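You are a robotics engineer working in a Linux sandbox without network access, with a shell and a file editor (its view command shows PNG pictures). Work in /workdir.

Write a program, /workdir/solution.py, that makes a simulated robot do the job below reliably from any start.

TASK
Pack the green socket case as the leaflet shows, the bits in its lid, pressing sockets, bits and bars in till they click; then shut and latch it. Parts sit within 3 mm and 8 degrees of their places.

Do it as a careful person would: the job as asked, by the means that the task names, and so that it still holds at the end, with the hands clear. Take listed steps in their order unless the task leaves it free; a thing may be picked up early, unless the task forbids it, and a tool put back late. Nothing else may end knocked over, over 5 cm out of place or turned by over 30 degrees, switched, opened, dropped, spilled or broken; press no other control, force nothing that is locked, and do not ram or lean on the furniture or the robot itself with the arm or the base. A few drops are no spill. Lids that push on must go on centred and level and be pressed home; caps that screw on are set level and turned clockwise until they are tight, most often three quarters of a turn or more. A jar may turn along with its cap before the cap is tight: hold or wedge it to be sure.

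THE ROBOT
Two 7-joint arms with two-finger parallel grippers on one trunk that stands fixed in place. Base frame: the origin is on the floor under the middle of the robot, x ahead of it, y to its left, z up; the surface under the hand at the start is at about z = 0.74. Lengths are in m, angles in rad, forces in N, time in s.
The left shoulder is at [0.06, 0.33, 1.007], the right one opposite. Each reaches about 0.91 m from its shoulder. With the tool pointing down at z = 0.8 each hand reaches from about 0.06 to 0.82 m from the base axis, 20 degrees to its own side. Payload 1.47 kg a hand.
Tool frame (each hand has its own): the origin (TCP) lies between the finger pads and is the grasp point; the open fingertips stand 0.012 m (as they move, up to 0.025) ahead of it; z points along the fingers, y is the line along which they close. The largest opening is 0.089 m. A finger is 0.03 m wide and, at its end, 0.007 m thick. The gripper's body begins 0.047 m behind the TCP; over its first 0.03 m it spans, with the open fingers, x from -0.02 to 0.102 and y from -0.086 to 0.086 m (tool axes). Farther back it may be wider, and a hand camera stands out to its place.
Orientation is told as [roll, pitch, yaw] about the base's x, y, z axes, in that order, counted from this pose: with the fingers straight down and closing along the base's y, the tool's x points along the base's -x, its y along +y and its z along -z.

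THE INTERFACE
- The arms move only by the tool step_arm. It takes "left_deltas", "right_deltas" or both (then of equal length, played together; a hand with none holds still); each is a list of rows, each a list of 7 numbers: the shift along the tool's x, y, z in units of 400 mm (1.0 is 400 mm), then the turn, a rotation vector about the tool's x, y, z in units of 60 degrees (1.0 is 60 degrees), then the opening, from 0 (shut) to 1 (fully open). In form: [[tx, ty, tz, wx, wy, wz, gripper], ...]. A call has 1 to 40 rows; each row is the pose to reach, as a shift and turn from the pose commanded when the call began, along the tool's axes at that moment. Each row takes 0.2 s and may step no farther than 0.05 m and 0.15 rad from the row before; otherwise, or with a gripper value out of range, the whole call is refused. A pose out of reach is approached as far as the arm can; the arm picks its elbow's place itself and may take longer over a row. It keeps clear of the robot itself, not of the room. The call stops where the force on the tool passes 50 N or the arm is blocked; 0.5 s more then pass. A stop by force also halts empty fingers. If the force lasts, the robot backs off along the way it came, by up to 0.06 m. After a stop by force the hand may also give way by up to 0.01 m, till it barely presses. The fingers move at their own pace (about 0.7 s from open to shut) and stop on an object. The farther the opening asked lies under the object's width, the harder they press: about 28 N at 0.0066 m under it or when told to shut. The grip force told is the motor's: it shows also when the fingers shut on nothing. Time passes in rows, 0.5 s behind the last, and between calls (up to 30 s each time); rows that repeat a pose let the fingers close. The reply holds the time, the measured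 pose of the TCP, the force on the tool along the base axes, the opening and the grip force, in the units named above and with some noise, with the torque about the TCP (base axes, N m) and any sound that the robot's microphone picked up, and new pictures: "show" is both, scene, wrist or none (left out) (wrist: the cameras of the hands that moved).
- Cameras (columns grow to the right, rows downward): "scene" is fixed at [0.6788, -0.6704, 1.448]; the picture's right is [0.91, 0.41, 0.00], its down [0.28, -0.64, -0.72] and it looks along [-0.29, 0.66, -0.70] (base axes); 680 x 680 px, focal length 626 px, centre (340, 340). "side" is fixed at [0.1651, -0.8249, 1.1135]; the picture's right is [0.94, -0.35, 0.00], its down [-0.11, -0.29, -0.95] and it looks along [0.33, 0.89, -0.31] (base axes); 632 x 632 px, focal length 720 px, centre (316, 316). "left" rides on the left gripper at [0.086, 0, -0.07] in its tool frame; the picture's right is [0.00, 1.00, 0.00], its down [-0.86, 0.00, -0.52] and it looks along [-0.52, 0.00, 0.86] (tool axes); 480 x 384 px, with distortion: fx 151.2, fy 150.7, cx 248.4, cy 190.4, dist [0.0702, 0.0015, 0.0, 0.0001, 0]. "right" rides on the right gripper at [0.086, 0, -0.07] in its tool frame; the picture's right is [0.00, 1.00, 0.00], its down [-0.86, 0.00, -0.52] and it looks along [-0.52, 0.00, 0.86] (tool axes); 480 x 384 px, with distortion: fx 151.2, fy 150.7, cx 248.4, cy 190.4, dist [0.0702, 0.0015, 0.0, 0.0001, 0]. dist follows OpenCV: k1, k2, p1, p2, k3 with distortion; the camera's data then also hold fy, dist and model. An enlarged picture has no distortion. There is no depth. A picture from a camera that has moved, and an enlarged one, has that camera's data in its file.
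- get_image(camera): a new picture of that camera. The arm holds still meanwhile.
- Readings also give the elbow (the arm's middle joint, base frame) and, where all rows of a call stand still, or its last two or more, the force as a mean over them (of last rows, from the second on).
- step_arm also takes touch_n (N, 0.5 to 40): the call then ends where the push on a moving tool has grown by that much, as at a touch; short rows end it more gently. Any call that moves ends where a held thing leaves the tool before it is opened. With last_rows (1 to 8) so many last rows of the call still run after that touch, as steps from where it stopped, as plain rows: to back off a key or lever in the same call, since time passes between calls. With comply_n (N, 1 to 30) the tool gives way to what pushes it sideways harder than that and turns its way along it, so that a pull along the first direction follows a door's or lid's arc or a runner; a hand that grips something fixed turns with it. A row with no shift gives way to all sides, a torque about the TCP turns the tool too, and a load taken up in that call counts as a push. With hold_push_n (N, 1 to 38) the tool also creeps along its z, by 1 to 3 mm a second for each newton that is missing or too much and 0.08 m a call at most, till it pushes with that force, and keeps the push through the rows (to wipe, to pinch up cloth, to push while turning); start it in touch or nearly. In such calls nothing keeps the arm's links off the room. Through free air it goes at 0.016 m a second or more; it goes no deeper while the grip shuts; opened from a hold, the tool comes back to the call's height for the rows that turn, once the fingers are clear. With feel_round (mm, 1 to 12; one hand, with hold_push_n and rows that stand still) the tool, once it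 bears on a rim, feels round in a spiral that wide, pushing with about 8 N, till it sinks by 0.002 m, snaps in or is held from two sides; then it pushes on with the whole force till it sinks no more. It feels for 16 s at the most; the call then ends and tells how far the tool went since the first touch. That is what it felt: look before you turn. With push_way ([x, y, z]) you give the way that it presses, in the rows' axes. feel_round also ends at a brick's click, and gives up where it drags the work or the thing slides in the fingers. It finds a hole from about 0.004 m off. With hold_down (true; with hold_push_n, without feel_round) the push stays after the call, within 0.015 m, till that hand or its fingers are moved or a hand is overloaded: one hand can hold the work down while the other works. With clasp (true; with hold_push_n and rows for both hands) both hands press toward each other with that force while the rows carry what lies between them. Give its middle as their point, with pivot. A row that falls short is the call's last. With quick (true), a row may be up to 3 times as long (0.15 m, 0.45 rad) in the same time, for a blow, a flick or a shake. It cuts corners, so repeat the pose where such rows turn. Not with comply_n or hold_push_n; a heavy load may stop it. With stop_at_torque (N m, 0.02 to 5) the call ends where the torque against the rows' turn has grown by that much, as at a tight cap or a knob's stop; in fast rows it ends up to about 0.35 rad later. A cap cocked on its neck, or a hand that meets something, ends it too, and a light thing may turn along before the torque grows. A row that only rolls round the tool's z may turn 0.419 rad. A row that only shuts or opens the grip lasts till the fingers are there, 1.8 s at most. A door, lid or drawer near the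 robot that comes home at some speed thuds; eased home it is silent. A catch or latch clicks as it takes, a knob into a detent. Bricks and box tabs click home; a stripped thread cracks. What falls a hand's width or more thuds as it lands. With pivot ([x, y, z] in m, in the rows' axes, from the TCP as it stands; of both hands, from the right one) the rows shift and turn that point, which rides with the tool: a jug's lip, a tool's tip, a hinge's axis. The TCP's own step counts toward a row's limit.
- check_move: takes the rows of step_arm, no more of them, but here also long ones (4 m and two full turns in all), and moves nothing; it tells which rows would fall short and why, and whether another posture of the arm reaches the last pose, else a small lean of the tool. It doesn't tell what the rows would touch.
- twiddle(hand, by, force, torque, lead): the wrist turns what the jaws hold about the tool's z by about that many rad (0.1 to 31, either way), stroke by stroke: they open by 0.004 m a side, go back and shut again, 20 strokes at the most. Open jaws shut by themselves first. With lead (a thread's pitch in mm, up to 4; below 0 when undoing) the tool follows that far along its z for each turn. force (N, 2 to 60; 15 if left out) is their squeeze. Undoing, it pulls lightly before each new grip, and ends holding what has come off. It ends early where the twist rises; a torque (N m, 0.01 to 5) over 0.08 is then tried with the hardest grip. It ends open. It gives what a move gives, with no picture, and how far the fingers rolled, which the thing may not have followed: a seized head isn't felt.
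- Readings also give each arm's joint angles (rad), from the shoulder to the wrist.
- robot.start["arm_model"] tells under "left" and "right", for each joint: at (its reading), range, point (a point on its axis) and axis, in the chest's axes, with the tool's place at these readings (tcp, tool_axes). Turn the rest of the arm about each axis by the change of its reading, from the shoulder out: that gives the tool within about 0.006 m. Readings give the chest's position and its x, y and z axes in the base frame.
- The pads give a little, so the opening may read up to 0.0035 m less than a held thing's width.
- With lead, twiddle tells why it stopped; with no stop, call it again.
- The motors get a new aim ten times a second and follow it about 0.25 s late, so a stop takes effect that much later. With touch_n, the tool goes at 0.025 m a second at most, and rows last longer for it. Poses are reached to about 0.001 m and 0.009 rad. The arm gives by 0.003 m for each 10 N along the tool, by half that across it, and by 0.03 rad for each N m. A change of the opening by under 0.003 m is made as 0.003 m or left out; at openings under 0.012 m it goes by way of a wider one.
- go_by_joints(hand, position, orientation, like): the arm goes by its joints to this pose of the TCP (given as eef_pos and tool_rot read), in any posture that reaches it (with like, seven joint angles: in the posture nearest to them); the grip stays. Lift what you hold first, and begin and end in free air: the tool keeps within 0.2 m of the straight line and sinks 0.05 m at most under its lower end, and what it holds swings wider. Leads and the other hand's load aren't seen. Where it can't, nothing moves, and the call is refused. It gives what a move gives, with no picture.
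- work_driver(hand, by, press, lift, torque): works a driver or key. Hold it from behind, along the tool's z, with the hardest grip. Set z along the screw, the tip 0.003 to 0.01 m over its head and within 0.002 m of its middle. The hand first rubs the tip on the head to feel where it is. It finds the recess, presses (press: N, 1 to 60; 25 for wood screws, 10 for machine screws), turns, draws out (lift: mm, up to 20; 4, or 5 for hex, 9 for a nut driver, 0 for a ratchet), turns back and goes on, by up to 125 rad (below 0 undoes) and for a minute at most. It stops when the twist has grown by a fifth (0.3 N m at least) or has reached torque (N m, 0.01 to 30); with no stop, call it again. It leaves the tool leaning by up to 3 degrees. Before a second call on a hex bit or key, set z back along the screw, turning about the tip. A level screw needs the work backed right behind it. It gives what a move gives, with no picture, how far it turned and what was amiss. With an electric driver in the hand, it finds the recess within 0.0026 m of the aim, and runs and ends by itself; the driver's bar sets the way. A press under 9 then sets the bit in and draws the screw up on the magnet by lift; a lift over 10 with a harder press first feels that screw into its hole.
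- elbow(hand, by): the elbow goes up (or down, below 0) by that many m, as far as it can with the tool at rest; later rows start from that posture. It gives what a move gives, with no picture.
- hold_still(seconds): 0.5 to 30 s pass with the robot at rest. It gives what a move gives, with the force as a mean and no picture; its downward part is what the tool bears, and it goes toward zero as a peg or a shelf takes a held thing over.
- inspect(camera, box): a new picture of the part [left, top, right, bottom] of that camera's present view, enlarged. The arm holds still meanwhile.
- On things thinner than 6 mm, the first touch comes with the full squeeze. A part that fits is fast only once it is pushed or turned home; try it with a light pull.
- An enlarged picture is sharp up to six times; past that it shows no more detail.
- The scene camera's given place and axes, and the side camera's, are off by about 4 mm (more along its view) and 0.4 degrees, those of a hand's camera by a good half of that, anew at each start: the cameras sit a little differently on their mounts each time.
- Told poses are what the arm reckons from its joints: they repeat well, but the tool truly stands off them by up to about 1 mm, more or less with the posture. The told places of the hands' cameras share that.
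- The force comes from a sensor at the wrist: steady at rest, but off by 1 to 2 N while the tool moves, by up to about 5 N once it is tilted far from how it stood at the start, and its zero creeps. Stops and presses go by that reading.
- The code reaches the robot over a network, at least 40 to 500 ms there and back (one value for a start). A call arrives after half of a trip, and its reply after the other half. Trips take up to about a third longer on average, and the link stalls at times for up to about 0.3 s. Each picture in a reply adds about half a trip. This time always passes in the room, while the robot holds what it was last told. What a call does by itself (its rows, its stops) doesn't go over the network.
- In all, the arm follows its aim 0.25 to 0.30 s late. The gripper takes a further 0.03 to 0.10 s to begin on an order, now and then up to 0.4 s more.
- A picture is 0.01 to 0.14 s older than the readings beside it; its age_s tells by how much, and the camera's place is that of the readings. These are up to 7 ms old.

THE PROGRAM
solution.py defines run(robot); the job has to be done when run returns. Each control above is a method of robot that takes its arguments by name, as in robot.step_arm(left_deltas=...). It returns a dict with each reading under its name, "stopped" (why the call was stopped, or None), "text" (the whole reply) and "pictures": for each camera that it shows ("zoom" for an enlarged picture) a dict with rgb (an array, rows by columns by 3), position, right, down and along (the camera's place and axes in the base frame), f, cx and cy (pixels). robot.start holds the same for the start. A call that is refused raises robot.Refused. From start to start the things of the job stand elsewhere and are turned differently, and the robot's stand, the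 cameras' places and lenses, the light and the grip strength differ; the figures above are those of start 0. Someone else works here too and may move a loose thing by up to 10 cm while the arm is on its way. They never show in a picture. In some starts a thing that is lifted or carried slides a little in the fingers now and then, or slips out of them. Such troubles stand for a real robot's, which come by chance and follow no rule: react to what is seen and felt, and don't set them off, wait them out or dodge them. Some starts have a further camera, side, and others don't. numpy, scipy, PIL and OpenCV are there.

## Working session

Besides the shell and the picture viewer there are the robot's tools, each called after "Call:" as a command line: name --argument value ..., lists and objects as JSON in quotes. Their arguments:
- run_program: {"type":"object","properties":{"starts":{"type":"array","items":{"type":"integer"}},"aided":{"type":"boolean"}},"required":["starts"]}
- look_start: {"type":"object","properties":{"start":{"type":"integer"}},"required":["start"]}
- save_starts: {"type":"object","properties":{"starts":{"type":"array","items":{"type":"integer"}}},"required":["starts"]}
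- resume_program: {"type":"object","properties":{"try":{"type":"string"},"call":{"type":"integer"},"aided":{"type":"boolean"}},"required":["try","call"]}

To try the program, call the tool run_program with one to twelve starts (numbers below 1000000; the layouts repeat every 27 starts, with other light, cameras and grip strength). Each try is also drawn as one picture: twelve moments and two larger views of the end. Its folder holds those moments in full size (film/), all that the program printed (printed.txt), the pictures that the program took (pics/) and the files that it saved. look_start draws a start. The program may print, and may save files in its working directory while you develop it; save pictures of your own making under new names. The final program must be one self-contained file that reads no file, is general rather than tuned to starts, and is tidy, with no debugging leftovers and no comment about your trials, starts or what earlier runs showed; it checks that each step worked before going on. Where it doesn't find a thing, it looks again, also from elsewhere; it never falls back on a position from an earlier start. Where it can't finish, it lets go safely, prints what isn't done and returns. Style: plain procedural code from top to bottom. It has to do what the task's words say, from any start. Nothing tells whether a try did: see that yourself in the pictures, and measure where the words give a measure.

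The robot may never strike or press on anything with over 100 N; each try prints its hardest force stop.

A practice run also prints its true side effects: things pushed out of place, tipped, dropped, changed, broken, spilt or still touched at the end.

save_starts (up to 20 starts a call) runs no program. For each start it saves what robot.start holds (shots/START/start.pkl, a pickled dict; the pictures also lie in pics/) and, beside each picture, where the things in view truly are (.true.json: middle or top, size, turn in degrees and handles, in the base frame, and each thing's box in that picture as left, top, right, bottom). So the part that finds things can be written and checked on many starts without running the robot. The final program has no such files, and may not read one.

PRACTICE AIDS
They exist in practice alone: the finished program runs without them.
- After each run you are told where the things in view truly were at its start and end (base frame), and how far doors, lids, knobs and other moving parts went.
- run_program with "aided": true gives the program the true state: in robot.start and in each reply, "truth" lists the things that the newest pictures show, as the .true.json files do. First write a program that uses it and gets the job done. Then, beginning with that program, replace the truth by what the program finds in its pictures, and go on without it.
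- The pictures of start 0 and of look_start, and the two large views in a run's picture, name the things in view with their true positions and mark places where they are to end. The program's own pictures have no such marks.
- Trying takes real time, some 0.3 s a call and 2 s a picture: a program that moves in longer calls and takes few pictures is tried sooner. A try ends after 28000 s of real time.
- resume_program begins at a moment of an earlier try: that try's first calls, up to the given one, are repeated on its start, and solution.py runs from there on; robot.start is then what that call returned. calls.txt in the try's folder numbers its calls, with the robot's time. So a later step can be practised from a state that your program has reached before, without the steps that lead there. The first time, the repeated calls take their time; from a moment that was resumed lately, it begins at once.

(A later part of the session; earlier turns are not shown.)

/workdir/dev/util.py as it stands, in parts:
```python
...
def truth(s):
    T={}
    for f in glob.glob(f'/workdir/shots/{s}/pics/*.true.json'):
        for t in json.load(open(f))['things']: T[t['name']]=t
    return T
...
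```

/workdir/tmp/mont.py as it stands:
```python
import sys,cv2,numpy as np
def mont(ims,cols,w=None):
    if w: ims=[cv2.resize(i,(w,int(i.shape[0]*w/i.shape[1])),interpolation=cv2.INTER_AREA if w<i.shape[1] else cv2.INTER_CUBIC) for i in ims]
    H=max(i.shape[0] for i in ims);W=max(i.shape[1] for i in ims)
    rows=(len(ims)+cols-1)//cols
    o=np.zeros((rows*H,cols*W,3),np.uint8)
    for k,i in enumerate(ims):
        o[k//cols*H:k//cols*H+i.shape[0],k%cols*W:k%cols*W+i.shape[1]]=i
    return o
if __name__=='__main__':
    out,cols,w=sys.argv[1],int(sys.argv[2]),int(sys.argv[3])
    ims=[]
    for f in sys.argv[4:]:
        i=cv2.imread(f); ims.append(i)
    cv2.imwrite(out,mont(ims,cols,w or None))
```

View /workdir/tmp/a.jpg

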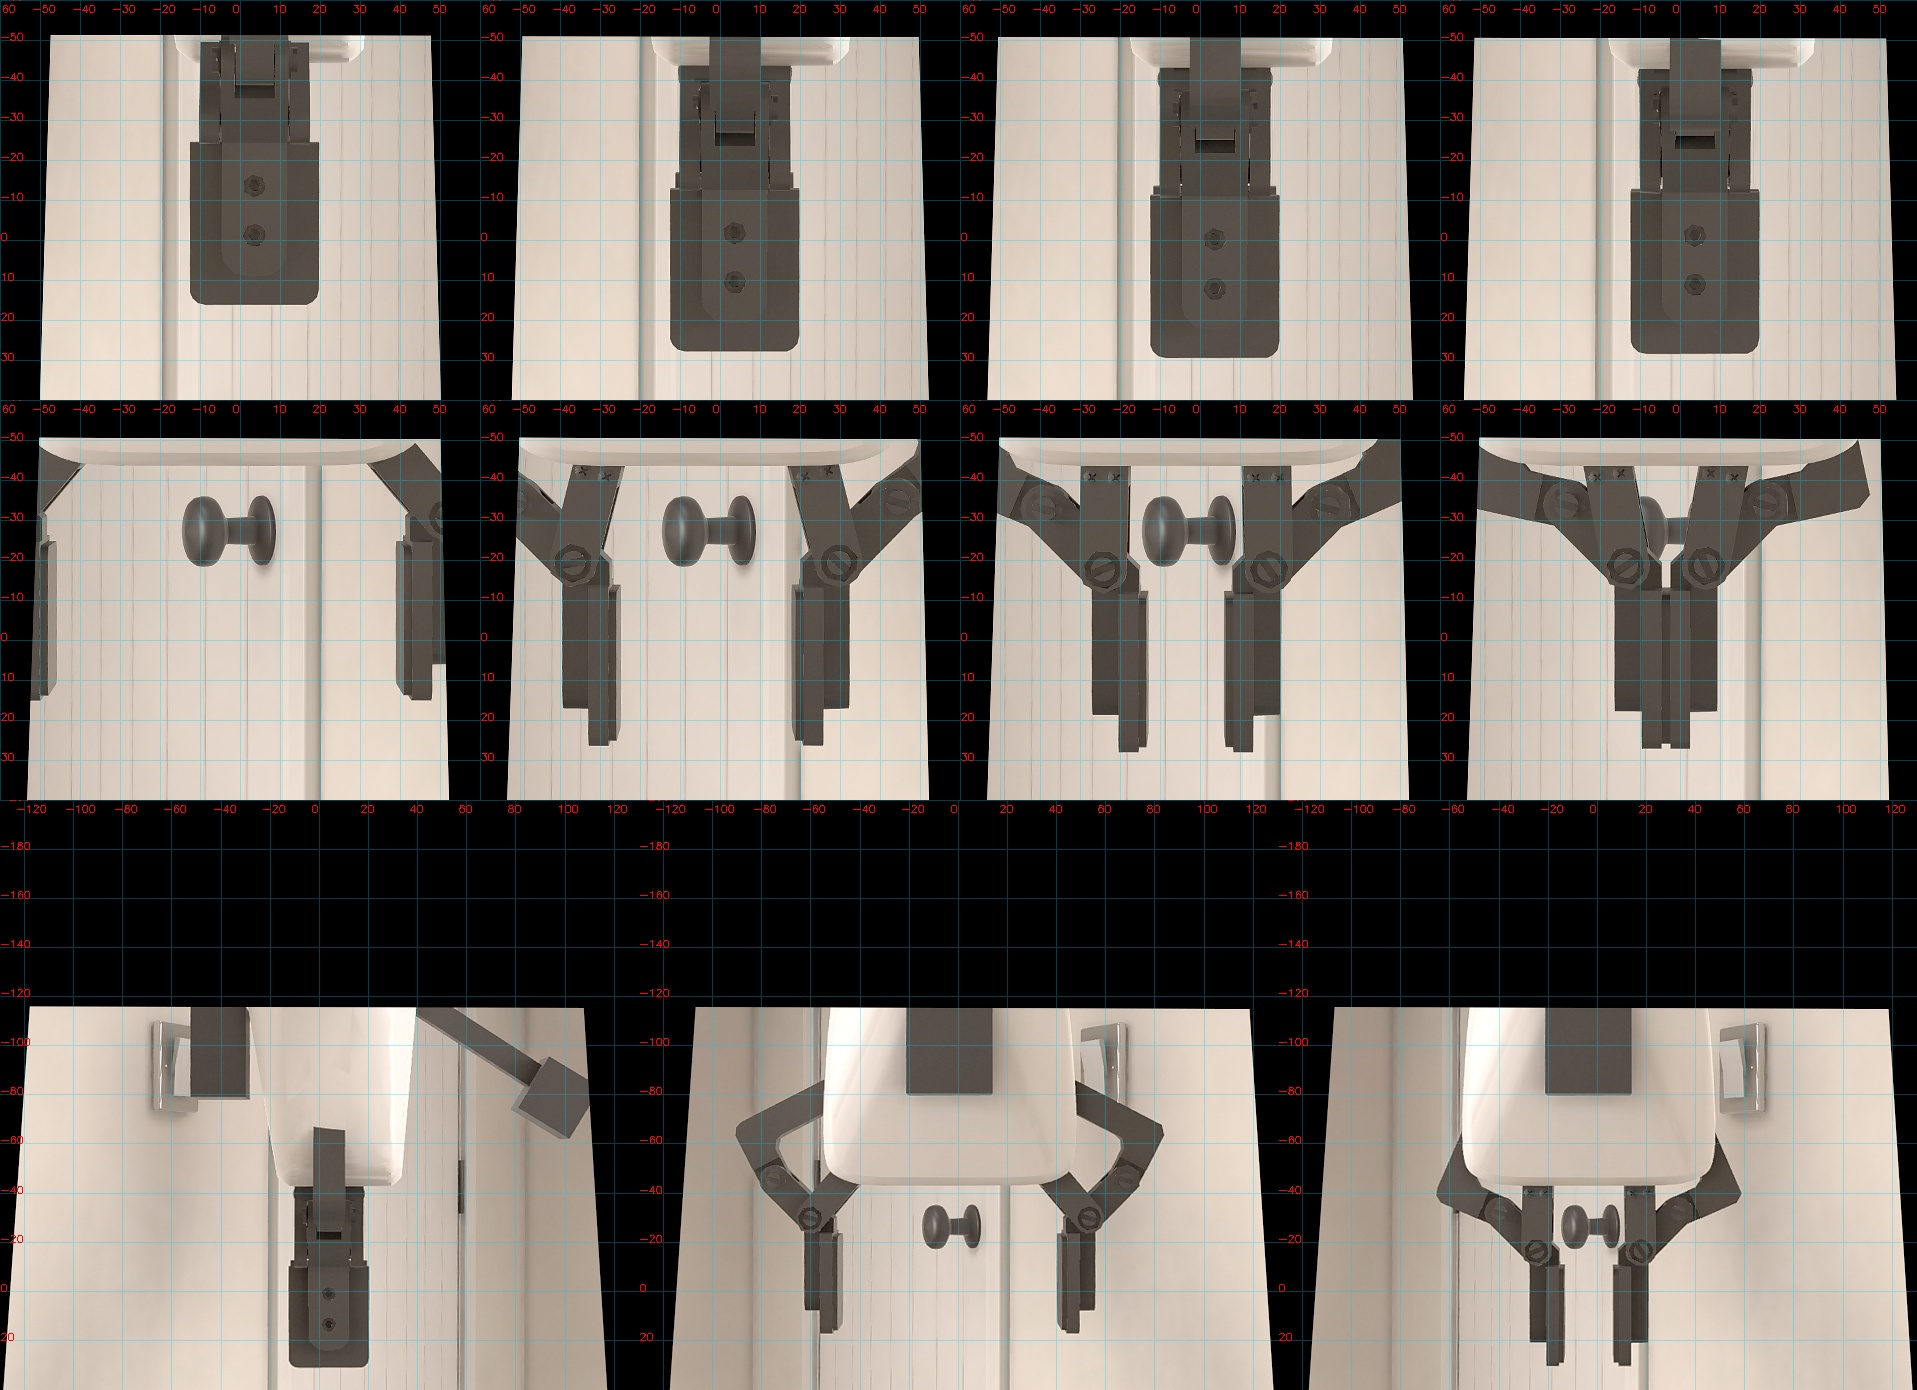

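```bash
cd /workdir; mkdir -p src exp
cat > src/10_geometry.py <<'E'
"""Pack the socket case, then shut and latch it."""
import itertools
import time  #dev

import cv2
import numpy as np
from scipy import ndimage
from scipy.spatial.transform import Rotation

MM = 0.001
DEG = np.pi / 180
HANDS = ("left", "right")


class Setback(Exception):
    """A step did not work out; the caller looks again and starts it anew."""


# ---------------------------------------------------------------- geometry

DOWN = np.diag([-1.0, 1.0, -1.0, 1.0])


def shift(x=0.0, y=0.0, z=0.0):
    pose = np.eye(4)
    pose[:3, 3] = x, y, z
    return pose


def turn(x=0.0, y=0.0, z=0.0):
    pose = np.eye(4)
    pose[:3, :3] = cv2.Rodrigues(np.array([x, y, z], float))[0]
    return pose


def inverse(pose):
    return np.linalg.inv(pose)


def apply(pose, points):
    return np.asarray(points, float) @ pose[:3, :3].T + pose[:3, 3]


def rotation_vector(pose):
    return Rotation.from_matrix(pose[..., :3, :3]).as_rotvec()


def norm(vectors):
    return np.linalg.norm(vectors, axis=-1)


def unit(vectors):
    return vectors / np.maximum(norm(vectors), 1e-12)[..., None]


def wrap(angle):
    return (angle + np.pi) % (2 * np.pi) - np.pi


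def heading(vector):
    return np.arctan2(vector[1], vector[0])


def gap(a, b):
    """Distance and angle between two poses."""
    cosine = (np.sum(a[:3, :3] * b[:3, :3]) - 1) / 2
    return norm(a[:3, 3] - b[:3, 3]), np.arccos(np.clip(cosine, -1, 1))


def tool_pose(position, yaw, lean=(0.0, 0.0)):
    return shift(*position) @ turn(z=yaw) @ turn(lean[0], lean[1]) @ DOWN


def yaw_and_lean(pose):
    upright = pose @ DOWN
    yaw = np.arctan2(upright[1, 0] - upright[0, 1], upright[0, 0] + upright[1, 1])
    return yaw, rotation_vector(turn(z=-yaw) @ upright)[:2]


def line(start, end, pace=0.04, winding=0):
    """Tool poses from start to end, a row apart; winding adds whole turns about the vertical."""
    (yaw0, lean0), (yaw1, lean1) = yaw_and_lean(start), yaw_and_lean(end)
    sweep = wrap(yaw1 - yaw0) + 2 * np.pi * winding
    way = end[:3, 3] - start[:3, 3]
    rows = int(np.ceil(max(norm(way) / pace, np.hypot(sweep, 1.3 * norm(lean1 - lean0)) / 0.135, 1)))
    return [tool_pose(start[:3, 3] + t * way, yaw0 + t * sweep, lean0 + t * (lean1 - lean0))
            for t in np.arange(1, rows + 1) / rows]
E
cat > src/20_arm.py <<'E'


# ---------------------------------------------------------------- the arms

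FULL_OPENING = 0.089


def tip_reach(opening):
    """How far the fingertips stand ahead of the TCP; they swing on links 55 mm long."""
    return np.sqrt(0.055 ** 2 - (opening / 2 - 0.009) ** 2) - 0.030


def note_readings(job, reply):
    for hand in HANDS:
        arm = job[hand]
        pose = shift(*reply[hand + "_eef_pos"])
        pose[:3, :3] = Rotation.from_euler("xyz", reply[hand + "_tool_rot"]).as_matrix()
        arm["pose"] = pose @ DOWN
        arm["joints"] = np.array(reply[hand + "_joint angles"], float)
        arm["force"] = np.array(reply[hand + "_ft_force"], float)
        arm["width"] = float(reply[hand + "_gripper_width"])


def forward(arm, joints):
    """Tool poses, joint places and joint axes for a batch of joint angles."""
    model = arm["model"]
    rotation = np.tile(arm["chest"][:3, :3], (len(joints), 1, 1))
    offset = np.tile(arm["chest"][:3, 3], (len(joints), 1))
    places, axes = [], []
    for point, axis, angle in zip(model["point"], unit(model["axis"]), (joints - model["at"]).T):
        places.append(rotation @ point + offset)
        axes.append(rotation @ axis)
        rotation = rotation @ Rotation.from_rotvec(angle[:, None] * axis).as_matrix()
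        offset = places[-1] - rotation @ point
    poses = np.tile(np.eye(4), (len(joints), 1, 1))
    poses[:, :3, :3] = rotation @ model["tool_axes"].T
    poses[:, :3, 3] = rotation @ model["tcp"] + offset
    return poses, np.stack(places, 1), np.stack(axes, 1)


def solve_joints(arm, joints, goals, rounds):
    """Least-motion inverse kinematics: the joints, what is left of the error, and the joint places."""
    for _ in range(rounds + 1):
        poses, places, axes = forward(arm, joints)
        error = np.hstack([goals[:, :3, 3] - poses[:, :3, 3],
                           0.3 * rotation_vector(goals[:, :3, :3] @ poses[:, :3, :3].transpose(0, 2, 1))])
        if norm(error).max() < 0.5 * MM:
            break
        columns = np.concatenate([np.cross(axes, poses[:, None, :3, 3] - places), 0.3 * axes], 2)
        square = columns.transpose(0, 2, 1) @ columns + 1e-4 * np.eye(6)
        step = (columns @ np.linalg.solve(square, error[..., None]))[..., 0]
        joints = joints + step / np.maximum(np.abs(step).max(1, keepdims=True) / 0.4, 1)
    return joints, norm(error), places


def easy_postures(arm, goals):
    """The elbow-up joints for each goal, reached from a posture that faces it."""
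    model = arm["model"]
    outward = goals[:, :3, 3] - 0.25 * goals[:, :3, 2] - apply(arm["chest"], model["point"][0])
    bearing = heading(outward.T)
    upright = goals @ DOWN
    yaw = np.arctan2(upright[:, 1, 0] - upright[:, 0, 1], upright[:, 0, 0] + upright[:, 1, 1])
    sense = np.sign(model["axis"][0][2])
    seeds = np.tile([0.0, 0.2, 0.0, 1.9, 0.0, 1.04, 0.0], (len(goals), 1))
    seeds[:, 0] = sense * bearing
    seeds[:, 6] = sense * wrap(bearing - yaw + np.pi)
    joints, error, places = solve_joints(arm, seeds, goals, 14)
    joints[:, 6] = wrap(joints[:, 6])
    return joints, error, places


def slack(arm, joints, error):
    """How far postures are from the joints' ends and from a stretched elbow, in rad; below 0 if out of reach."""
    low, high = arm["model"]["range"].T
    room = np.minimum(joints - low, high - joints)
    room[:, 3] = np.minimum(joints[:, 3] - 0.45, 2 * (high[3] - joints[:, 3]) + 0.05)
    return np.where(error < 2 * MM, room.min(1), -1.0)


def play(job, hand, poses, opening=None, **options):
    """Send the tool through the poses, a row each. Returns why it stopped, or None."""
    arm = job[hand]
    if opening is not None:
        arm["opening"] = float(np.clip(opening, 0, FULL_OPENING))
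    poses = list(poses)
    job["heard"] = ""
    while poses:
        rows = []
        for pose in poses[:40]:
            change = inverse(arm["aim"]) @ pose
            rows.append([*map(float, change[:3, 3] / 0.4), *map(float, rotation_vector(change) / (60 * DEG)),
                         arm["opening"] / FULL_OPENING])
        reply = job["robot"].step_arm(**{hand + "_deltas": rows}, **options)
        note_readings(job, reply)
        job["heard"] += reply["text"]
        arm["aim"], poses = poses[len(rows) - 1], poses[len(rows):]
        distance, angle = gap(arm["aim"], arm["pose"])
        log_move(job, hand, reply, len(rows), options)  #dev
        if reply["stopped"] or distance > 2.5 * MM + 0.4 * MM * norm(arm["force"]) or angle > 0.06:
            arm["aim"] = arm["pose"]
            if reply["stopped"] or distance > 8 * MM or angle > 0.06:
                return reply["stopped"] or "the arm fell short"
    return None
E
cat > dev/devlog.py <<'E'


T0 = time.time()
STD = ("time_s", "left_", "right_", "chest", "right joints allow", "left joints allow", "truth")


def log(*a):
    print("[%4.0f]" % (time.time() - T0), *a, flush=True)


def fmt(v, k=1000, n=1):
    return "(" + " ".join("%.*f" % (n, x * k) for x in np.ravel(v)) + ")"


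def log_move(job, hand, reply, n, options):
    arm = job[hand]
    yaw, lean = yaw_and_lean(arm["pose"])
    extra = [l for l in reply["text"].split("\n") if not l.startswith(STD)]
    log("   #%d t%.0f %s n%d" % (getattr(job["robot"], "calls", 0), reply["time_s"], hand[0], n), fmt(arm["pose"][:3, 3]), fmt([yaw, *lean], 1 / DEG, 0), "err", fmt(arm["pose"][:3, 3] - arm["aim"][:3, 3]),
        "F", fmt(arm["force"], 1), "w %.1f/%.1f g%.0f" % (arm["width"] * 1000, arm["opening"] * 1000, reply[hand + "_grasp_force"]), "q", fmt(arm["joints"], 1, 2), options or "", reply["stopped"] or "", " | ".join(extra))


class Counting:
    def __init__(self, robot):
        self.robot, self.calls, self.start, self.Refused, self.truth = robot, 0, robot.start, robot.Refused, {}
        for t in robot.start.get("truth") or []:
            self.truth[t["name"]] = t

    def __getattr__(self, name):
        def call(**k):
            self.calls += 1
            r = getattr(self.robot, name)(**k)
            for t in r.get("truth") or []:
                self.truth[t["name"]] = t
            self.last = r
            return r
        return call


def dump(job, tag, **data):
    import pickle
    def slim(v):
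        if isinstance(v, dict):
            return {k: (cv2.imencode(".png", x)[1].tobytes() if k == "rgb" else slim(x)) for k, x in v.items() if k not in ("robot", "layers", "colour", "heights")}
        if isinstance(v, (list, tuple)):
            return type(v)(slim(x) for x in v)
        return v
    pickle.dump(slim(data), open("d%04d_%s.pkl" % (job["robot"].calls, tag), "wb"))
E
cat > build.py <<'E'
"""build.py [final] [exp/file.py] [upto=NN]"""
import sys,glob,re
args=sys.argv[1:]
upto=next((a[5:] for a in args if a.startswith('upto=')),'99')
exp=[a for a in args if a.endswith('.py') and not a.startswith('out=')]
out=next((a[4:] for a in args if a.startswith('out=')),'/workdir/solution.py')
s=''.join(open(f).read() for f in sorted(glob.glob('/workdir/src/*.py')) if f.split('/')[-1][:2]<=upto)
if 'final' in args:
    s=''.join(l for l in s.splitlines(True) if not l.rstrip().endswith('#dev'))
else:
    s+=open('/workdir/dev/devlog.py').read()
    for e in exp: s+='\n\n'+open(e).read()
compile(s,'solution.py','exec')
open(out,'w').write(s); print(len(s.splitlines()),'lines')
E
cat > exp/common.py <<'E'
def begin0(robot):
    robot = Counting(robot)
    start = robot.start
    job = {"robot": robot}
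    chest = shift(*start["chest position"])
    chest[:3, :3] = np.array(start["chest axes"]).T
    for hand in HANDS:
        job[hand] = {"chest": chest}
        if "arm_model" in start:
            job[hand]["model"] = {k: np.array(v, float) for k, v in start["arm_model"][hand].items()}
    note_readings(job, start)
    for hand in HANDS:
        job[hand].update(aim=job[hand]["pose"], opening=min(job[hand]["width"], FULL_OPENING))
    return job

def go0(job, hand, goal, opening=None, pace=0.04, **kw):
    arm = job[hand]; best = None
    for winding in (0, 1, -1):
        path = line(arm["aim"], goal, pace, winding)
        if "model" not in arm: best = (0, path, None); break
        q = arm["joints"][None]; worst = 9
        for p in path:
            q, e, _ = solve_joints(arm, q, p[None], 4); worst = min(worst, slack(arm, q, e)[0])
        if best is None or worst > best[0]: best = (worst, path, q[0])
        if worst > 0.1: break
    r = play(job, hand, best[1], opening, **kw)
    if len(best[1]) > 6 and best[2] is not None: log("      predicted", fmt(best[2], 1, 2), "slack %.2f" % best[0], "easy", fmt(easy_postures(arm, goal[None])[0], 1, 2))
    return r

CAM = shift(0.086, 0, -0.07)
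CAM[:3, :3] = np.array([[0, 1, 0], [-0.8553, 0, -0.5181], [-0.5181, 0, 0.8553]]).T
def snap0(job, hand, points, tag="v", **info):
    d = apply(inverse(job[hand]["pose"] @ CAM), points); xy = d[:, :2] / d[:, 2:]
    r2 = (xy ** 2).sum(1, keepdims=True); uv = xy * (1 + 0.0702 * r2 + 0.0015 * r2 ** 2) * [151.2, 150.7] + [248.4, 190.4]
    c = (uv.min(0) + uv.max(0)) / 2; h = max(np.ptp(uv[:, 0]) / 2, np.ptp(uv[:, 1]) / 2 * 1.25, 40); h = min(h, 240) * np.array([1, 0.8])
    c = np.clip(c, h, [480, 384] - h)
    r = job["robot"].inspect(camera=hand, box=[int(x) for x in np.round([*(c - h), *(c + h)])])
    pic = r["pictures"]["zoom"]
    dump(job, tag, picture=pic, hand=hand, pose=job[hand]["pose"], width=job[hand]["width"], truth=r.get("truth"), **info)
    return pic
def around(p, r):
    return np.array(p) + r * np.array([[1, 0, 0], [-1, 0, 0], [0, 1, 0], [0, -1, 0], [.7, .7, 0], [-.7, .7, 0], [.7, -.7, 0], [-.7, -.7, 0]])
E
cat > exp/photo.py <<'E'
def run(robot):
    job = begin0(robot); robot = job["robot"]
    go0(job, "right", tool_pose([0.33, -0.45, 1.0], -2.0))
    h = "left"
    C = shift(0.447, 0.04, 0.74) @ turn(z=2 * DEG)
    go0(job, h, tool_pose([0.45, 0.3, 0.9], 1.57))
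    for w in (0.089, 0.05, 0.02):
        play(job, h, [job[h]["aim"]], w)
        snap0(job, h, apply(job[h]["pose"], [[16e-3, w / 2 + .016, .03], [16e-3, -w / 2 - .016, .03], [-.016, 0, -.01]]), "finger")
    for yaw, z, lean in ((90, 0.93, 15), (180, 0.93, 15), (270, 0.93, 15), (270, 0.84, 0), (180, 0.84, 0), (90, 0.84, 0)):
        for cx, cy in ((0, 0.06), (0.16, 0.06)):
            T = tool_pose([0, 0, z], yaw * DEG, (0, lean * DEG))
            T[:2, 3] = apply(C, [cx, cy, 0])[:2] - (T @ CAM)[:2, 3] * (1 if lean else 0)
            go0(job, h, T)
            snap0(job, h, around(apply(C, [cx, 0.0, 0]), 0.13), "wide")
            for dx, dy in ((-.04, .085), (.04, .085), (-.04, 0), (.04, 0), (-.04, -.085), (.04, -.085)):
                snap0(job, h, around(apply(C, [cx + dx, dy, 0.005]), 0.052), "case")
            if cx: snap0(job, h, around(apply(C, [0.25, 0, 0.02]), 0.04), "latch")
    # heights by touch
    go0(job, h, tool_pose([0.55, 0.24, 0.83], 90 * DEG), 0.0)
    for p, z in (([0.55, 0.24], 0.74), (apply(C, [-0.02, 0.03, 0]), 0.743), (apply(C, [0.20, 0.03, 0]), 0.743), (apply(C, [0.0, 0.134, 0]), 0.767), (apply(C, [0.08, 0.03, 0]), 0.77), (apply(C, [0.20, 0.134, 0]), 0.767)):
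        go0(job, h, tool_pose([p[0], p[1], 0.83], 92 * DEG))
        go0(job, h, tool_pose([p[0], p[1], z + 0.035], 92 * DEG))
        go0(job, h, tool_pose([p[0], p[1], z + 0.015], 92 * DEG), pace=0.001, touch_n=3)
        play(job, h, [job[h]["aim"]] * 2)
        play(job, h, [shift(z=-0.002) @ job[h]["aim"]] * 2)
        play(job, h, [shift(z=-0.002) @ job[h]["aim"]] * 2)
        go0(job, h, tool_pose([p[0], p[1], 0.83], 92 * DEG))
    T = tool_pose([0.35, 0.45, 1.0], 2.5)
    q = easy_postures(job[h], T[None])[0][0]
    r = robot.go_by_joints(hand=h, position=[0.35, 0.45, 1.0], orientation=[0, 0, 2.5], like=[float(x) for x in q]); print(q, r["left_joint angles"], r["time_s"])
    r = robot.elbow(hand=h, by=0.1); print(r["text"])
E
python3 build.py exp/common.py exp/photo.py; python3 - <<'E'
import sys; sys.path.insert(0,'dev'); sys.path.insert(0,'.')
from util import start
from solution import *
class R: pass
r=R(); r.start=start(0); r.Refused=Exception
job=begin0(r)
for h in HANDS:
    print(easy_postures(job[h],job[h]['pose'][None])[:2],job[h]['joints'])
print(forward(job['right'],np.array([[-0.002, 0.152, -0.468, 2.253, 0.89, 1.435, -2.51]]))[0], tool_pose([.45,-.33,.9],-90*DEG,(0,55*DEG)))
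E
```

```text
316 lines
(array([[ 3.78911999e-01, -2.80810549e-01,  1.75325122e-04,
         2.22396626e+00,  1.23597645e-04,  1.19831275e+00,
        -2.76106190e+00]]), array([9.51845322e-06])) [ 0.672 -0.291 -0.262  2.224 -0.08   1.203 -2.691]
(array([[ 4.61058721e-01, -1.64616292e-01,  1.94172029e-04,
         2.12230728e+00,  1.99010414e-03,  1.18313342e+00,
        -2.68060408e+00]]), array([2.04286634e-06])) [ 1.145 -0.208 -0.634  2.121 -0.131  1.19  -2.571]
[[[-0.00404281  0.99998326  0.00428247  0.45066247]
  [ 0.5765531  -0.0011684   0.8170597  -0.32995006]
  [ 0.81704996  0.00577172 -0.57653844  0.90083197]
  [ 0.          0.          0.          1.        ]]] [[-3.51214273e-17  1.00000000e+00 -5.01585965e-17  4.50000000e-01]
 [ 5.73576436e-01  6.12323400e-17  8.19152044e-01 -3.30000000e-01]
 [ 8.19152044e-01  0.00000000e+00 -5.73576436e-01  9.00000000e-01]
 [ 0.00000000e+00  0.00000000e+00  0.00000000e+00  1.00000000e+00]]
```

Call:
run_program --starts '[0]'

```text
start 0: the program ran to its end; ended at 123 s after 155 calls; force stops 0; side effects: none; picture: runs/006_start0/film.png
truly, at the start (base frame, m): green socket case middle [0.447, 0.04, 0.753], turned -88.0 degrees; large ratchet middle [0.607, -0.206, 0.753], turned -93.0 degrees; ten millimetre socket middle [0.329, 0.154, 0.748], turned 67.0 degrees; eleven millimetre socket middle [0.393, 0.301, 0.749], turned -73.0 degrees; twelve millimetre socket middle [0.674, 0.356, 0.749], turned 118.0 degrees; thirteen millimetre socket middle [0.468, 0.422, 0.75], turned 18.0 degrees; fourteen millimetre socket middle [0.717, 0.12, 0.75], turned -100.0 degrees; fifteen millimetre socket middle [0.544, 0.35, 0.751], turned -51.0 degrees; seventeen millimetre socket middle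 [0.443, 0.289, 0.752], turned -118.0 degrees; nineteen millimetre socket middle [0.36, 0.247, 0.755], turned 79.0 degrees; red bit socket middle [0.437, -0.341, 0.749], turned 49.0 degrees; orange bit socket middle [0.481, -0.194, 0.749], turned -36.0 degrees; yellow bit socket middle [0.348, -0.167, 0.749], turned 112.0 degrees; green bit socket middle [0.532, -0.361, 0.749], turned 130.0 degrees; blue bit socket middle [0.458, -0.256, 0.749], turned 56.0 degrees; purple bit socket middle [0.375, -0.347, 0.749], turned -4.0 degrees
truly, at the end (base frame, m): green socket case middle [0.508, 0.04, 0.753], turned -87.0 degrees; large ratchet middle [0.607, -0.206, 0.753], turned -93.0 degrees; ten millimetre socket middle [0.329, 0.154, 0.748], turned 67.0 degrees; eleven millimetre socket middle [0.393, 0.301, 0.749], turned -73.0 degrees; twelve millimetre socket middle [0.674, 0.356, 0.749], turned 118.0 degrees; thirteen millimetre socket middle [0.468, 0.422, 0.75], turned 18.0 degrees; fourteen millimetre socket middle [0.764, 0.147, 0.75], turned -13.0 degrees; fifteen millimetre socket middle [0.544, 0.35, 0.751], turned -51.0 degrees; seventeen millimetre socket middle [0.443, 0.289, 0.752], turned -118.0 degrees; nineteen millimetre socket middle [0.36, 0.247, 0.755], turned 79.0 degrees; red bit socket middle [0.437, -0.341, 0.749], turned 49.0 degrees; orange bit socket middle [0.481, -0.194, 0.749], turned -36.0 degrees; yellow bit socket middle [0.348, -0.167, 0.749], turned 112.0 degrees; green bit socket middle [0.532, -0.361, 0.749], turned 130.0 degrees; blue bit socket middle [0.458, -0.256, 0.749], turned 56.0 degrees; purple bit socket middle [0.375, -0.347, 0.749], turned -4.0 degrees
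8 1.96 -0.26 0.82 -0.85)   
[  99]    #147 t111 l n4 (642.2 179.6 829.7) (92 0 0) err (-0.0 -1.3 -0.3) F (-0.2 -0.3 0.1) w 0.0/0.0 g22 q (-0.07 0.62 0.40 1.63 -0.28 0.95 -1.11)   
[ 100]    #148 t112 l n1 (642.9 179.9 802.2) (92 -0 0) err (0.7 -1.0 0.2) F (0.3 0.2 0.1) w 0.0/0.0 g23 q (-0.06 0.67 0.38 1.64 -0.30 0.89 -1.10)   
[ 102]    #149 t116 l n21 (642.6 180.2 791.3) (92 -0 0) err (0.4 -0.7 9.3) F (0.2 0.1 0.3) w 0.0/0.0 g22 q (-0.06 0.68 0.37 1.65 -0.31 0.87 -1.10) {'touch_n': 3} stopped in row 15 (left hand): the force on the tool changed by as much as was asked; the commanded pose now lies on the row's line, as far along as the tool got stopped in row 15 (left hand): the force on the tool changed by as much as was asked; the commanded pose now lies on the row's line, as far along as the tool got
[ 102]       predicted (-0.05 0.70 0.37 1.65 -0.31 0.85 -1.09) slack 1.19 easy (0.25 0.66 0.00 1.66 -0.00 0.82 -1.29)
[ 103]    #150 t117 l n2 (642.6 180.2 791.3) (92 -0 0) err (0.0 0.0 0.0) F (0.1 0.1 0.2) w 0.0/0.0 g22 q (-0.06 0.68 0.37 1.65 -0.31 0.87 -1.10)   
[ 104]    #151 t118 l n2 (642.6 180.2 791.2) (92 -0 0) err (0.0 0.0 1.9) F (-1.5 0.7 3.4) w 0.0/0.0 g22 q (-0.06 0.69 0.37 1.65 -0.31 0.87 -1.10)   
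[ 105]    #152 t119 l n2 (642.6 180.2 791.2) (92 -0 -0) err (0.0 0.0 3.9) F (-3.6 1.3 7.0) w 0.0/0.0 g22 q (-0.06 0.69 0.37 1.65 -0.31 0.87 -1.10)   
[ 106]    #153 t120 l n2 (641.6 180.8 830.0) (92 -0 0) err (-0.6 -0.1 0.0) F (0.2 0.2 -0.4) w 0.0/0.0 g23 q (-0.07 0.62 0.39 1.64 -0.28 0.94 -1.11)   
[-3.91735878e-01 -5.60311655e-01  1.41564443e-04  2.45703007e+00
  1.54921696e-04  1.24476281e+00 -1.03376018e+00] [-0.387, -0.56, -0.005, 2.457, -0.002, 1.244, -1.035] 122.5
time_s: 123.4
left_eef_pos: [0.3501, 0.4502, 0.9998]
left_tool_rot: [0.0, 0.0, 2.497]
left_ft_force: [0.3, 0.2, 0.0]
left_wrist_torque: [-0.03, 0.04, 0.0]
left_gripper_width: 0.0
left_grasp_force: 22.6
left_joint angles: [-0.387, -0.56, -0.005, 2.457, -0.002, 1.244, -1.035]
left_elbow: [-0.0431, 0.288, 1.283]
left hand out of reach, approached as far as the arm can: row 1
right_eef_pos: [0.3299, -0.4502, 1.0004]
right_tool_rot: [0.002, 0.004, -1.999]
right_ft_force: [0.2, 0.1, -0.3]
right_wrist_torque: [-0.02, 0.02, 0.0]
right_gripper_width: 0.0889
right_grasp_force: 0.0
right_joint angles: [0.291, -0.764, -0.55, 2.487, -0.377, 1.353, -1.183]
right_elbow: [-0.0949, -0.4049, 1.249]
chest position: [-0.0001, -0.0, 1.0069]
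chest axes: [[1.0, 0.0, 0.0], [0.0, 1.0, 0.0], [0.0, 0.0, 1.0]]
```

```bash
cd /workdir; sed -e 's/stopped in row.*/STOP/' runs/006_start0/printed.txt | grep -v predicted | cut -c1-175 | head -62; grep -B1 predicted runs/006_start0/printed.txt | grep -o "q (.*)\|predicted.*" | head -14; ls runs/006_start0 | wc -l
```

```text
[   2]    #1 t4 r n15 (329.8 -450.5 1000.2) (-115 0 0) err (-0.2 -0.5 0.2) F (0.0 0.1 0.0) w 88.9/88.9 g0 q (0.29 -0.76 -0.55 2.49 -0.38 1.35 -1.18)   
[   3]    #2 t7 l n12 (450.1 299.6 900.3) (90 -0 0) err (0.1 -0.4 0.3) F (-0.1 0.1 -0.1) w 88.9/88.9 g0 q (0.36 -0.18 -0.28 2.43 -0.07 0.88 -1.45)   
[   4]    #3 t8 l n1 (450.6 299.9 900.6) (90 -0 0) err (0.6 -0.1 0.6) F (-0.2 -0.1 0.1) w 88.9/89.0 g0 q (0.36 -0.18 -0.28 2.43 -0.06 0.88 -1.45)   
[   5]    #5 t9 l n1 (450.6 299.9 900.6) (90 -0 0) err (0.6 -0.1 0.6) F (-0.1 0.1 0.1) w 50.2/50.0 g0 q (0.36 -0.18 -0.28 2.43 -0.06 0.88 -1.45)   
[   6]    #7 t11 l n1 (450.6 299.9 900.6) (90 -0 0) err (0.6 -0.1 0.6) F (0.0 0.0 0.1) w 20.1/20.0 g0 q (0.36 -0.18 -0.28 2.43 -0.06 0.89 -1.45)   
[   7]    #9 t12 l n4 (444.8 164.3 930.6) (90 -0 15) err (-0.1 -0.6 0.6) F (0.3 0.2 -0.2) w 20.1/20.0 g0 q (0.50 -0.18 -0.20 2.38 0.27 0.88 -1.43)   
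[  11]    #17 t15 l n5 (605.2 169.9 930.5) (90 -0 15) err (0.4 -0.6 0.5) F (0.4 0.1 0.1) w 20.1/20.0 g0 q (0.40 0.33 -0.23 1.76 0.38 1.05 -1.58)   
[  17]    #26 t20 l n12 (379.8 100.3 929.7) (-180 -0 15) err (-0.2 0.3 -0.3) F (0.1 0.2 -0.3) w 20.1/20.0 g0 q (0.55 -0.35 0.15 2.57 -0.18 0.72 0.82)   
[  22]    #34 t23 l n4 (539.2 104.7 930.0) (180 0 15) err (-0.7 -0.8 0.0) F (-0.1 0.2 -0.1) w 20.1/20.0 g0 q (0.43 0.09 0.04 2.12 -0.19 0.71 0.60)   
[  27]    #43 t28 l n12 (444.8 34.7 929.8) (-90 -0 15) err (-0.1 -0.3 -0.2) F (0.0 0.0 -0.1) w 20.1/20.0 g0 q (0.67 0.22 0.07 1.86 -0.22 1.25 2.40)   
[  31]    #51 t32 l n5 (605.3 39.6 931.2) (-90 -0 15) err (0.5 -1.0 1.2) F (0.0 -0.1 -0.1) w 20.1/20.0 g0 q (0.57 0.68 0.00 1.18 -0.23 1.44 2.19)   
[  36]    #60 t35 l n5 (444.5 99.5 840.4) (-90 0 -0) err (-0.4 -0.5 0.4) F (0.1 0.1 0.0) w 20.1/20.0 g0 q (0.48 0.12 0.06 2.30 -0.01 0.72 2.12)   
[  39]    #68 t38 l n5 (605.1 105.1 839.9) (-90 -0 -0) err (0.3 -0.4 -0.1) F (0.1 -0.2 0.0) w 20.1/20.0 g0 q (0.39 0.53 0.01 1.69 -0.00 0.92 1.97)   
[  44]    #77 t43 l n12 (444.8 99.4 841.2) (180 -0 0) err (-0.1 -0.6 1.2) F (0.0 0.0 0.0) w 20.1/20.0 g0 q (0.26 0.12 0.28 2.30 -0.05 0.72 0.58)   
[  48]    #85 t46 l n5 (605.0 105.6 840.7) (180 -0 0) err (0.2 0.1 0.7) F (0.3 -0.2 0.1) w 20.1/20.0 g0 q (0.23 0.54 0.20 1.69 -0.13 0.93 0.47)   
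[  53]    #94 t50 l n12 (444.9 99.5 840.1) (90 -0 0) err (-0.0 -0.5 0.1) F (-0.3 0.2 0.0) w 20.1/20.0 g0 q (0.02 0.14 0.52 2.30 -0.10 0.72 -0.96)   
[  57]    #102 t53 l n5 (604.7 104.8 840.8) (90 -0 0) err (-0.1 -0.7 0.8) F (0.1 -0.1 -0.4) w 20.1/20.0 g0 q (0.06 0.57 0.40 1.68 -0.26 0.94 -1.02)   
[  61]    #111 t57 l n4 (551.0 238.9 829.4) (90 -0 0) err (1.0 -1.1 -0.6) F (-0.1 0.0 -0.1) w 0.0/0.0 g22 q (-0.20 0.31 0.39 2.10 -0.17 0.76 -1.27)   
[  62]    #112 t58 l n1 (550.0 239.4 830.0) (92 -0 0) err (0.0 -0.6 0.0) F (0.0 -0.2 -0.1) w 0.0/0.0 g22 q (-0.19 0.30 0.39 2.11 -0.16 0.76 -1.24)   
[  63]    #113 t59 l n2 (550.8 239.8 775.6) (92 -0 0) err (0.8 -0.2 0.6) F (0.2 0.0 0.0) w 0.0/0.0 g23 q (-0.16 0.42 0.35 2.13 -0.24 0.63 -1.19)   
[  64]    #114 t63 l n21 (550.5 239.5 764.4) (92 -0 0) err (0.5 -0.5 9.4) F (0.2 0.1 0.3) w 0.0/0.0 g23 q (-0.15 0.45 0.34 2.13 -0.25 0.60 -1.18) {'touch_n': 3} STOP
[  65]    #115 t64 l n2 (550.5 239.5 764.4) (92 -0 0) err (0.0 0.0 0.0) F (0.2 0.3 0.2) w 0.0/0.0 g22 q (-0.15 0.45 0.34 2.13 -0.25 0.60 -1.18)   
[  66]    #116 t65 l n2 (550.5 239.5 764.3) (92 -0 -0) err (0.0 0.0 1.9) F (-1.6 0.4 4.2) w 0.0/0.0 g23 q (-0.15 0.45 0.34 2.13 -0.26 0.60 -1.17)   
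[  66]    #117 t66 l n2 (550.5 239.5 764.3) (92 -0 -0) err (0.0 0.0 3.9) F (-3.8 1.2 8.6) w 0.0/0.0 g22 q (-0.15 0.45 0.34 2.13 -0.26 0.60 -1.17)   
[  67]    #118 t67 l n2 (549.9 240.1 830.0) (92 0 -0) err (-0.1 0.1 0.0) F (0.1 0.2 0.0) w 0.0/0.0 g22 q (-0.19 0.30 0.39 2.10 -0.17 0.77 -1.23)   
[  68]    #119 t69 l n6 (425.0 70.0 829.8) (92 0 -0) err (-1.0 0.7 -0.2) F (0.0 0.1 -0.4) w 0.0/0.0 g23 q (0.07 0.17 0.55 2.30 -0.14 0.71 -0.81)   
[  69]    #120 t70 l n2 (424.9 69.7 777.0) (92 0 -0) err (-1.1 0.4 -1.0) F (0.0 0.2 0.0) w 0.0/0.0 g23 q (0.11 0.31 0.50 2.32 -0.27 0.57 -0.72)   
[  70]    #121 t73 l n21 (425.5 70.1 769.3) (92 0 -0) err (-0.5 0.8 11.3) F (0.0 0.2 -0.1) w 0.0/0.0 g23 q (0.12 0.33 0.48 2.32 -0.29 0.55 -0.71) {'touch_n': 3} STOP
[  71]    #122 t74 l n2 (425.5 70.1 769.3) (92 0 -0) err (0.0 0.0 0.0) F (0.0 0.1 -0.2) w 0.0/0.0 g23 q (0.12 0.33 0.48 2.32 -0.29 0.55 -0.71)   
[  73]    #123 t75 l n2 (425.6 70.0 769.3) (92 0 -0) err (0.1 -0.1 2.0) F (-1.6 1.4 4.6) w 0.0/0.0 g22 q (0.12 0.33 0.48 2.32 -0.29 0.55 -0.71)   
[  74]    #124 t76 l n2 (425.6 70.0 769.2) (92 0 -0) err (0.1 -0.1 3.9) F (-3.7 2.9 9.7) w 0.0/0.0 g22 q (0.12 0.33 0.48 2.32 -0.29 0.55 -0.71)   
[  75]    #125 t77 l n2 (425.5 69.2 830.1) (92 0 -0) err (-0.5 -0.1 0.1) F (0.2 0.3 0.0) w 0.0/0.0 g23 q (0.07 0.17 0.56 2.30 -0.14 0.71 -0.82)   
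[  76]    #126 t80 l n6 (645.8 77.1 829.7) (92 0 -0) err (-0.0 0.1 -0.3) F (0.0 0.3 -0.2) w 0.0/0.0 g22 q (0.12 0.76 0.39 1.41 -0.31 1.04 -0.96)   
[  76]    #127 t81 l n2 (646.5 76.7 778.3) (92 0 -0) err (0.7 -0.3 0.3) F (-0.1 0.1 -0.2) w 0.0/0.0 g22 q (0.14 0.83 0.37 1.43 -0.34 0.94 -0.94)   
[  79]    #128 t84 l n21 (645.9 77.1 769.2) (92 0 -0) err (0.1 0.1 11.2) F (0.1 0.2 0.4) w 0.0/0.0 g22 q (0.14 0.85 0.37 1.44 -0.34 0.93 -0.94) {'touch_n': 3} STOP
[  80]    #129 t85 l n2 (645.9 77.1 769.2) (92 0 -0) err (0.0 0.0 0.0) F (-0.2 0.2 0.3) w 0.0/0.0 g22 q (0.14 0.85 0.37 1.44 -0.34 0.93 -0.94)   
[  81]    #130 t86 l n2 (646.1 77.0 769.1) (92 0 -0) err (0.2 -0.1 1.9) F (-1.3 0.8 3.2) w 0.0/0.0 g22 q (0.14 0.85 0.37 1.44 -0.34 0.93 -0.94)   
[  82]    #131 t87 l n2 (646.2 76.9 769.1) (92 0 -0) err (0.3 -0.2 3.9) F (-3.4 1.9 6.6) w 0.0/0.0 g22 q (0.14 0.85 0.37 1.43 -0.34 0.93 -0.94)   
[  83]    #132 t88 l n2 (645.4 76.6 829.8) (92 -0 -0) err (-0.4 -0.4 -0.2) F (-0.2 0.2 0.0) w 0.0/0.0 g22 q (0.13 0.75 0.39 1.42 -0.31 1.03 -0.95)   
[  85]    #133 t90 l n6 (441.7 173.5 828.3) (92 -0 0) err (-0.6 -0.4 -1.7) F (0.0 0.3 -0.2) w 0.0/0.0 g23 q (-0.12 0.04 0.51 2.44 -0.04 0.66 -1.11)   
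[  85]    #134 t91 l n1 (441.7 172.5 801.6) (92 -0 0) err (-0.6 -1.4 -0.4) F (0.0 0.2 0.1) w 0.0/0.0 g22 q (-0.11 0.13 0.49 2.45 -0.11 0.58 -1.06)   
[  87]    #135 t94 l n21 (441.9 173.3 791.3) (92 -0 0) err (-0.4 -0.6 9.3) F (0.2 0.2 -0.2) w 0.0/0.0 g23 q (-0.10 0.15 0.48 2.46 -0.14 0.55 -1.04) {'touch_n': 3} STOP
[  88]    #136 t95 l n2 (441.9 173.3 791.3) (92 -0 0) err (0.0 0.0 0.0) F (-0.2 0.1 1.0) w 0.0/0.0 g22 q (-0.10 0.15 0.48 2.46 -0.14 0.55 -1.04)   
[  90]    #137 t96 l n2 (442.0 173.2 791.2) (92 -0 -0) err (0.1 -0.1 1.9) F (-1.6 0.7 4.7) w 0.0/0.0 g23 q (-0.10 0.16 0.48 2.46 -0.14 0.55 -1.04)   
[  91]    #138 t97 l n2 (442.1 173.1 791.2) (92 -0 0) err (0.2 -0.2 3.9) F (-3.9 1.8 10.1) w 0.0/0.0 g22 q (-0.10 0.16 0.48 2.45 -0.14 0.55 -1.04)   
[  92]    #139 t98 l n2 (441.8 173.7 829.7) (92 -0 0) err (-0.5 -0.2 -0.3) F (-0.2 0.4 -0.5) w 0.0/0.0 g23 q (-0.12 0.04 0.51 2.44 -0.04 0.67 -1.12)   
[  93]    #140 t100 l n4 (526.2 72.8 829.4) (92 0 -0) err (0.3 0.0 -0.6) F (0.0 0.6 0.0) w 0.0/0.0 g23 q (0.06 0.42 0.48 1.96 -0.26 0.82 -0.85)   
[  93]    #141 t101 l n1 (526.3 71.8 805.3) (92 -0 0) err (0.4 -1.0 0.3) F (0.0 0.1 0.2) w 0.0/0.0 g22 q (0.07 0.47 0.46 1.97 -0.30 0.77 -0.83)   
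[  96]    #142 t106 l n21 (525.6 72.2 784.6) (92 -0 0) err (-0.3 -0.6 -0.4) F (0.0 0.2 0.0) w 0.0/0.0 g23 q (0.09 0.51 0.44 1.98 -0.32 0.72 -0.81) {'touch_n': 3}  
[  97]    #143 t107 l n2 (525.7 72.3 784.8) (92 -0 0) err (-0.2 -0.5 -0.2) F (-0.1 0.2 0.1) w 0.0/0.0 g22 q (0.09 0.51 0.44 1.98 -0.32 0.72 -0.81)   
[  97]    #144 t108 l n2 (525.5 72.4 782.9) (92 -0 0) err (-0.4 -0.4 -0.1) F (-0.1 0.1 0.1) w 0.0/0.0 g23 q (0.09 0.51 0.44 1.98 -0.33 0.72 -0.81)   
[  98]    #145 t109 l n2 (525.8 72.3 780.7) (92 -0 0) err (-0.1 -0.5 -0.3) F (0.0 0.1 0.0) w 0.0/0.0 g23 q (0.09 0.52 0.44 1.98 -0.33 0.71 -0.81)   
[  98]    #146 t110 l n2 (525.2 72.6 829.9) (92 -0 0) err (-0.7 -0.2 -0.1) F (-0.1 0.3 -0.2) w 0.0/0.0 g22 q (0.06 0.42 0.48 1.96 -0.26 0.82 -0.85)   
[  99]    #147 t111 l n4 (642.2 179.6 829.7) (92 0 0) err (-0.0 -1.3 -0.3) F (-0.2 -0.3 0.1) w 0.0/0.0 g22 q (-0.07 0.62 0.40 1.63 -0.28 0.95 -1.11)   
[ 100]    #148 t112 l n1 (642.9 179.9 802.2) (92 -0 0) err (0.7 -1.0 0.2) F (0.3 0.2 0.1) w 0.0/0.0 g23 q (-0.06 0.67 0.38 1.64 -0.30 0.89 -1.10)   
[ 102]    #149 t116 l n21 (642.6 180.2 791.3) (92 -0 0) err (0.4 -0.7 9.3) F (0.2 0.1 0.3) w 0.0/0.0 g22 q (-0.06 0.68 0.37 1.65 -0.31 0.87 -1.10) {'touch_n': 3} STOP
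[ 103]    #150 t117 l n2 (642.6 180.2 791.3) (92 -0 0) err (0.0 0.0 0.0) F (0.1 0.1 0.2) w 0.0/0.0 g22 q (-0.06 0.68 0.37 1.65 -0.31 0.87 -1.10)   
[ 104]    #151 t118 l n2 (642.6 180.2 791.2) (92 -0 0) err (0.0 0.0 1.9) F (-1.5 0.7 3.4) w 0.0/0.0 g22 q (-0.06 0.69 0.37 1.65 -0.31 0.87 -1.10)   
[ 105]    #152 t119 l n2 (642.6 180.2 791.2) (92 -0 -0) err (0.0 0.0 3.9) F (-3.6 1.3 7.0) w 0.0/0.0 g22 q (-0.06 0.69 0.37 1.65 -0.31 0.87 -1.10)   
[ 106]    #153 t120 l n2 (641.6 180.8 830.0) (92 -0 0) err (-0.6 -0.1 0.0) F (0.2 0.2 -0.4) w 0.0/0.0 g23 q (-0.07 0.62 0.39 1.64 -0.28 0.94 -1.11)   
[-3.91735878e-01 -5.60311655e-01  1.41564443e-04  2.45703007e+00
  1.54921696e-04  1.24476281e+00 -1.03376018e+00] [-0.387, -0.56, -0.005, 2.457, -0.002, 1.244, -1.035] 122.5
q (0.29 -0.76 -0.55 2.49 -0.38 1.35 -1.18)
predicted (0.31 -0.77 -0.56 2.48 -0.39 1.36 -1.17) slack 0.61 easy (-0.42 -0.63 -0.00 2.50 -0.00 1.27 -1.56)
q (0.36 -0.18 -0.28 2.43 -0.07 0.88 -1.45)
predicted (0.37 -0.18 -0.29 2.43 -0.07 0.88 -1.44) slack 0.47 easy (0.08 -0.17 0.00 2.43 0.00 0.88 -1.49)
q (0.55 -0.35 0.15 2.57 -0.18 0.72 0.82)
predicted (0.54 -0.35 0.15 2.57 -0.17 0.72 0.80) slack 1.24 easy (0.71 -0.34 -0.02 2.56 -0.26 0.74 0.87)
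q (0.67 0.22 0.07 1.86 -0.22 1.25 2.40)
predicted (0.68 0.22 0.06 1.86 -0.22 1.25 2.40) slack 0.65 easy (0.77 0.22 -0.04 1.86 -0.20 1.25 2.39)
q (0.26 0.12 0.28 2.30 -0.05 0.72 0.58)
predicted (0.25 0.13 0.29 2.30 -0.06 0.73 0.58) slack 1.20 easy (0.54 0.12 0.00 2.30 0.00 0.73 0.54)
q (0.02 0.14 0.52 2.30 -0.10 0.72 -0.96)
predicted (0.01 0.14 0.53 2.29 -0.11 0.73 -0.95) slack 1.30 easy (0.54 0.12 0.00 2.30 0.00 0.73 -1.03)
q (-0.15 0.45 0.34 2.13 -0.25 0.60 -1.18) {'touch_n': 3} stopped in row 14 (left hand): the force on the tool changed by as much as was asked; the commanded pose now lies on the row's line, as far along as the tool got stopped in row 14 (left hand)
predicted (-0.15 0.47 0.33 2.12 -0.27 0.59 -1.17) slack 1.59 easy (0.18 0.44 0.00 2.13 -0.00 0.57 -1.35)
99
```

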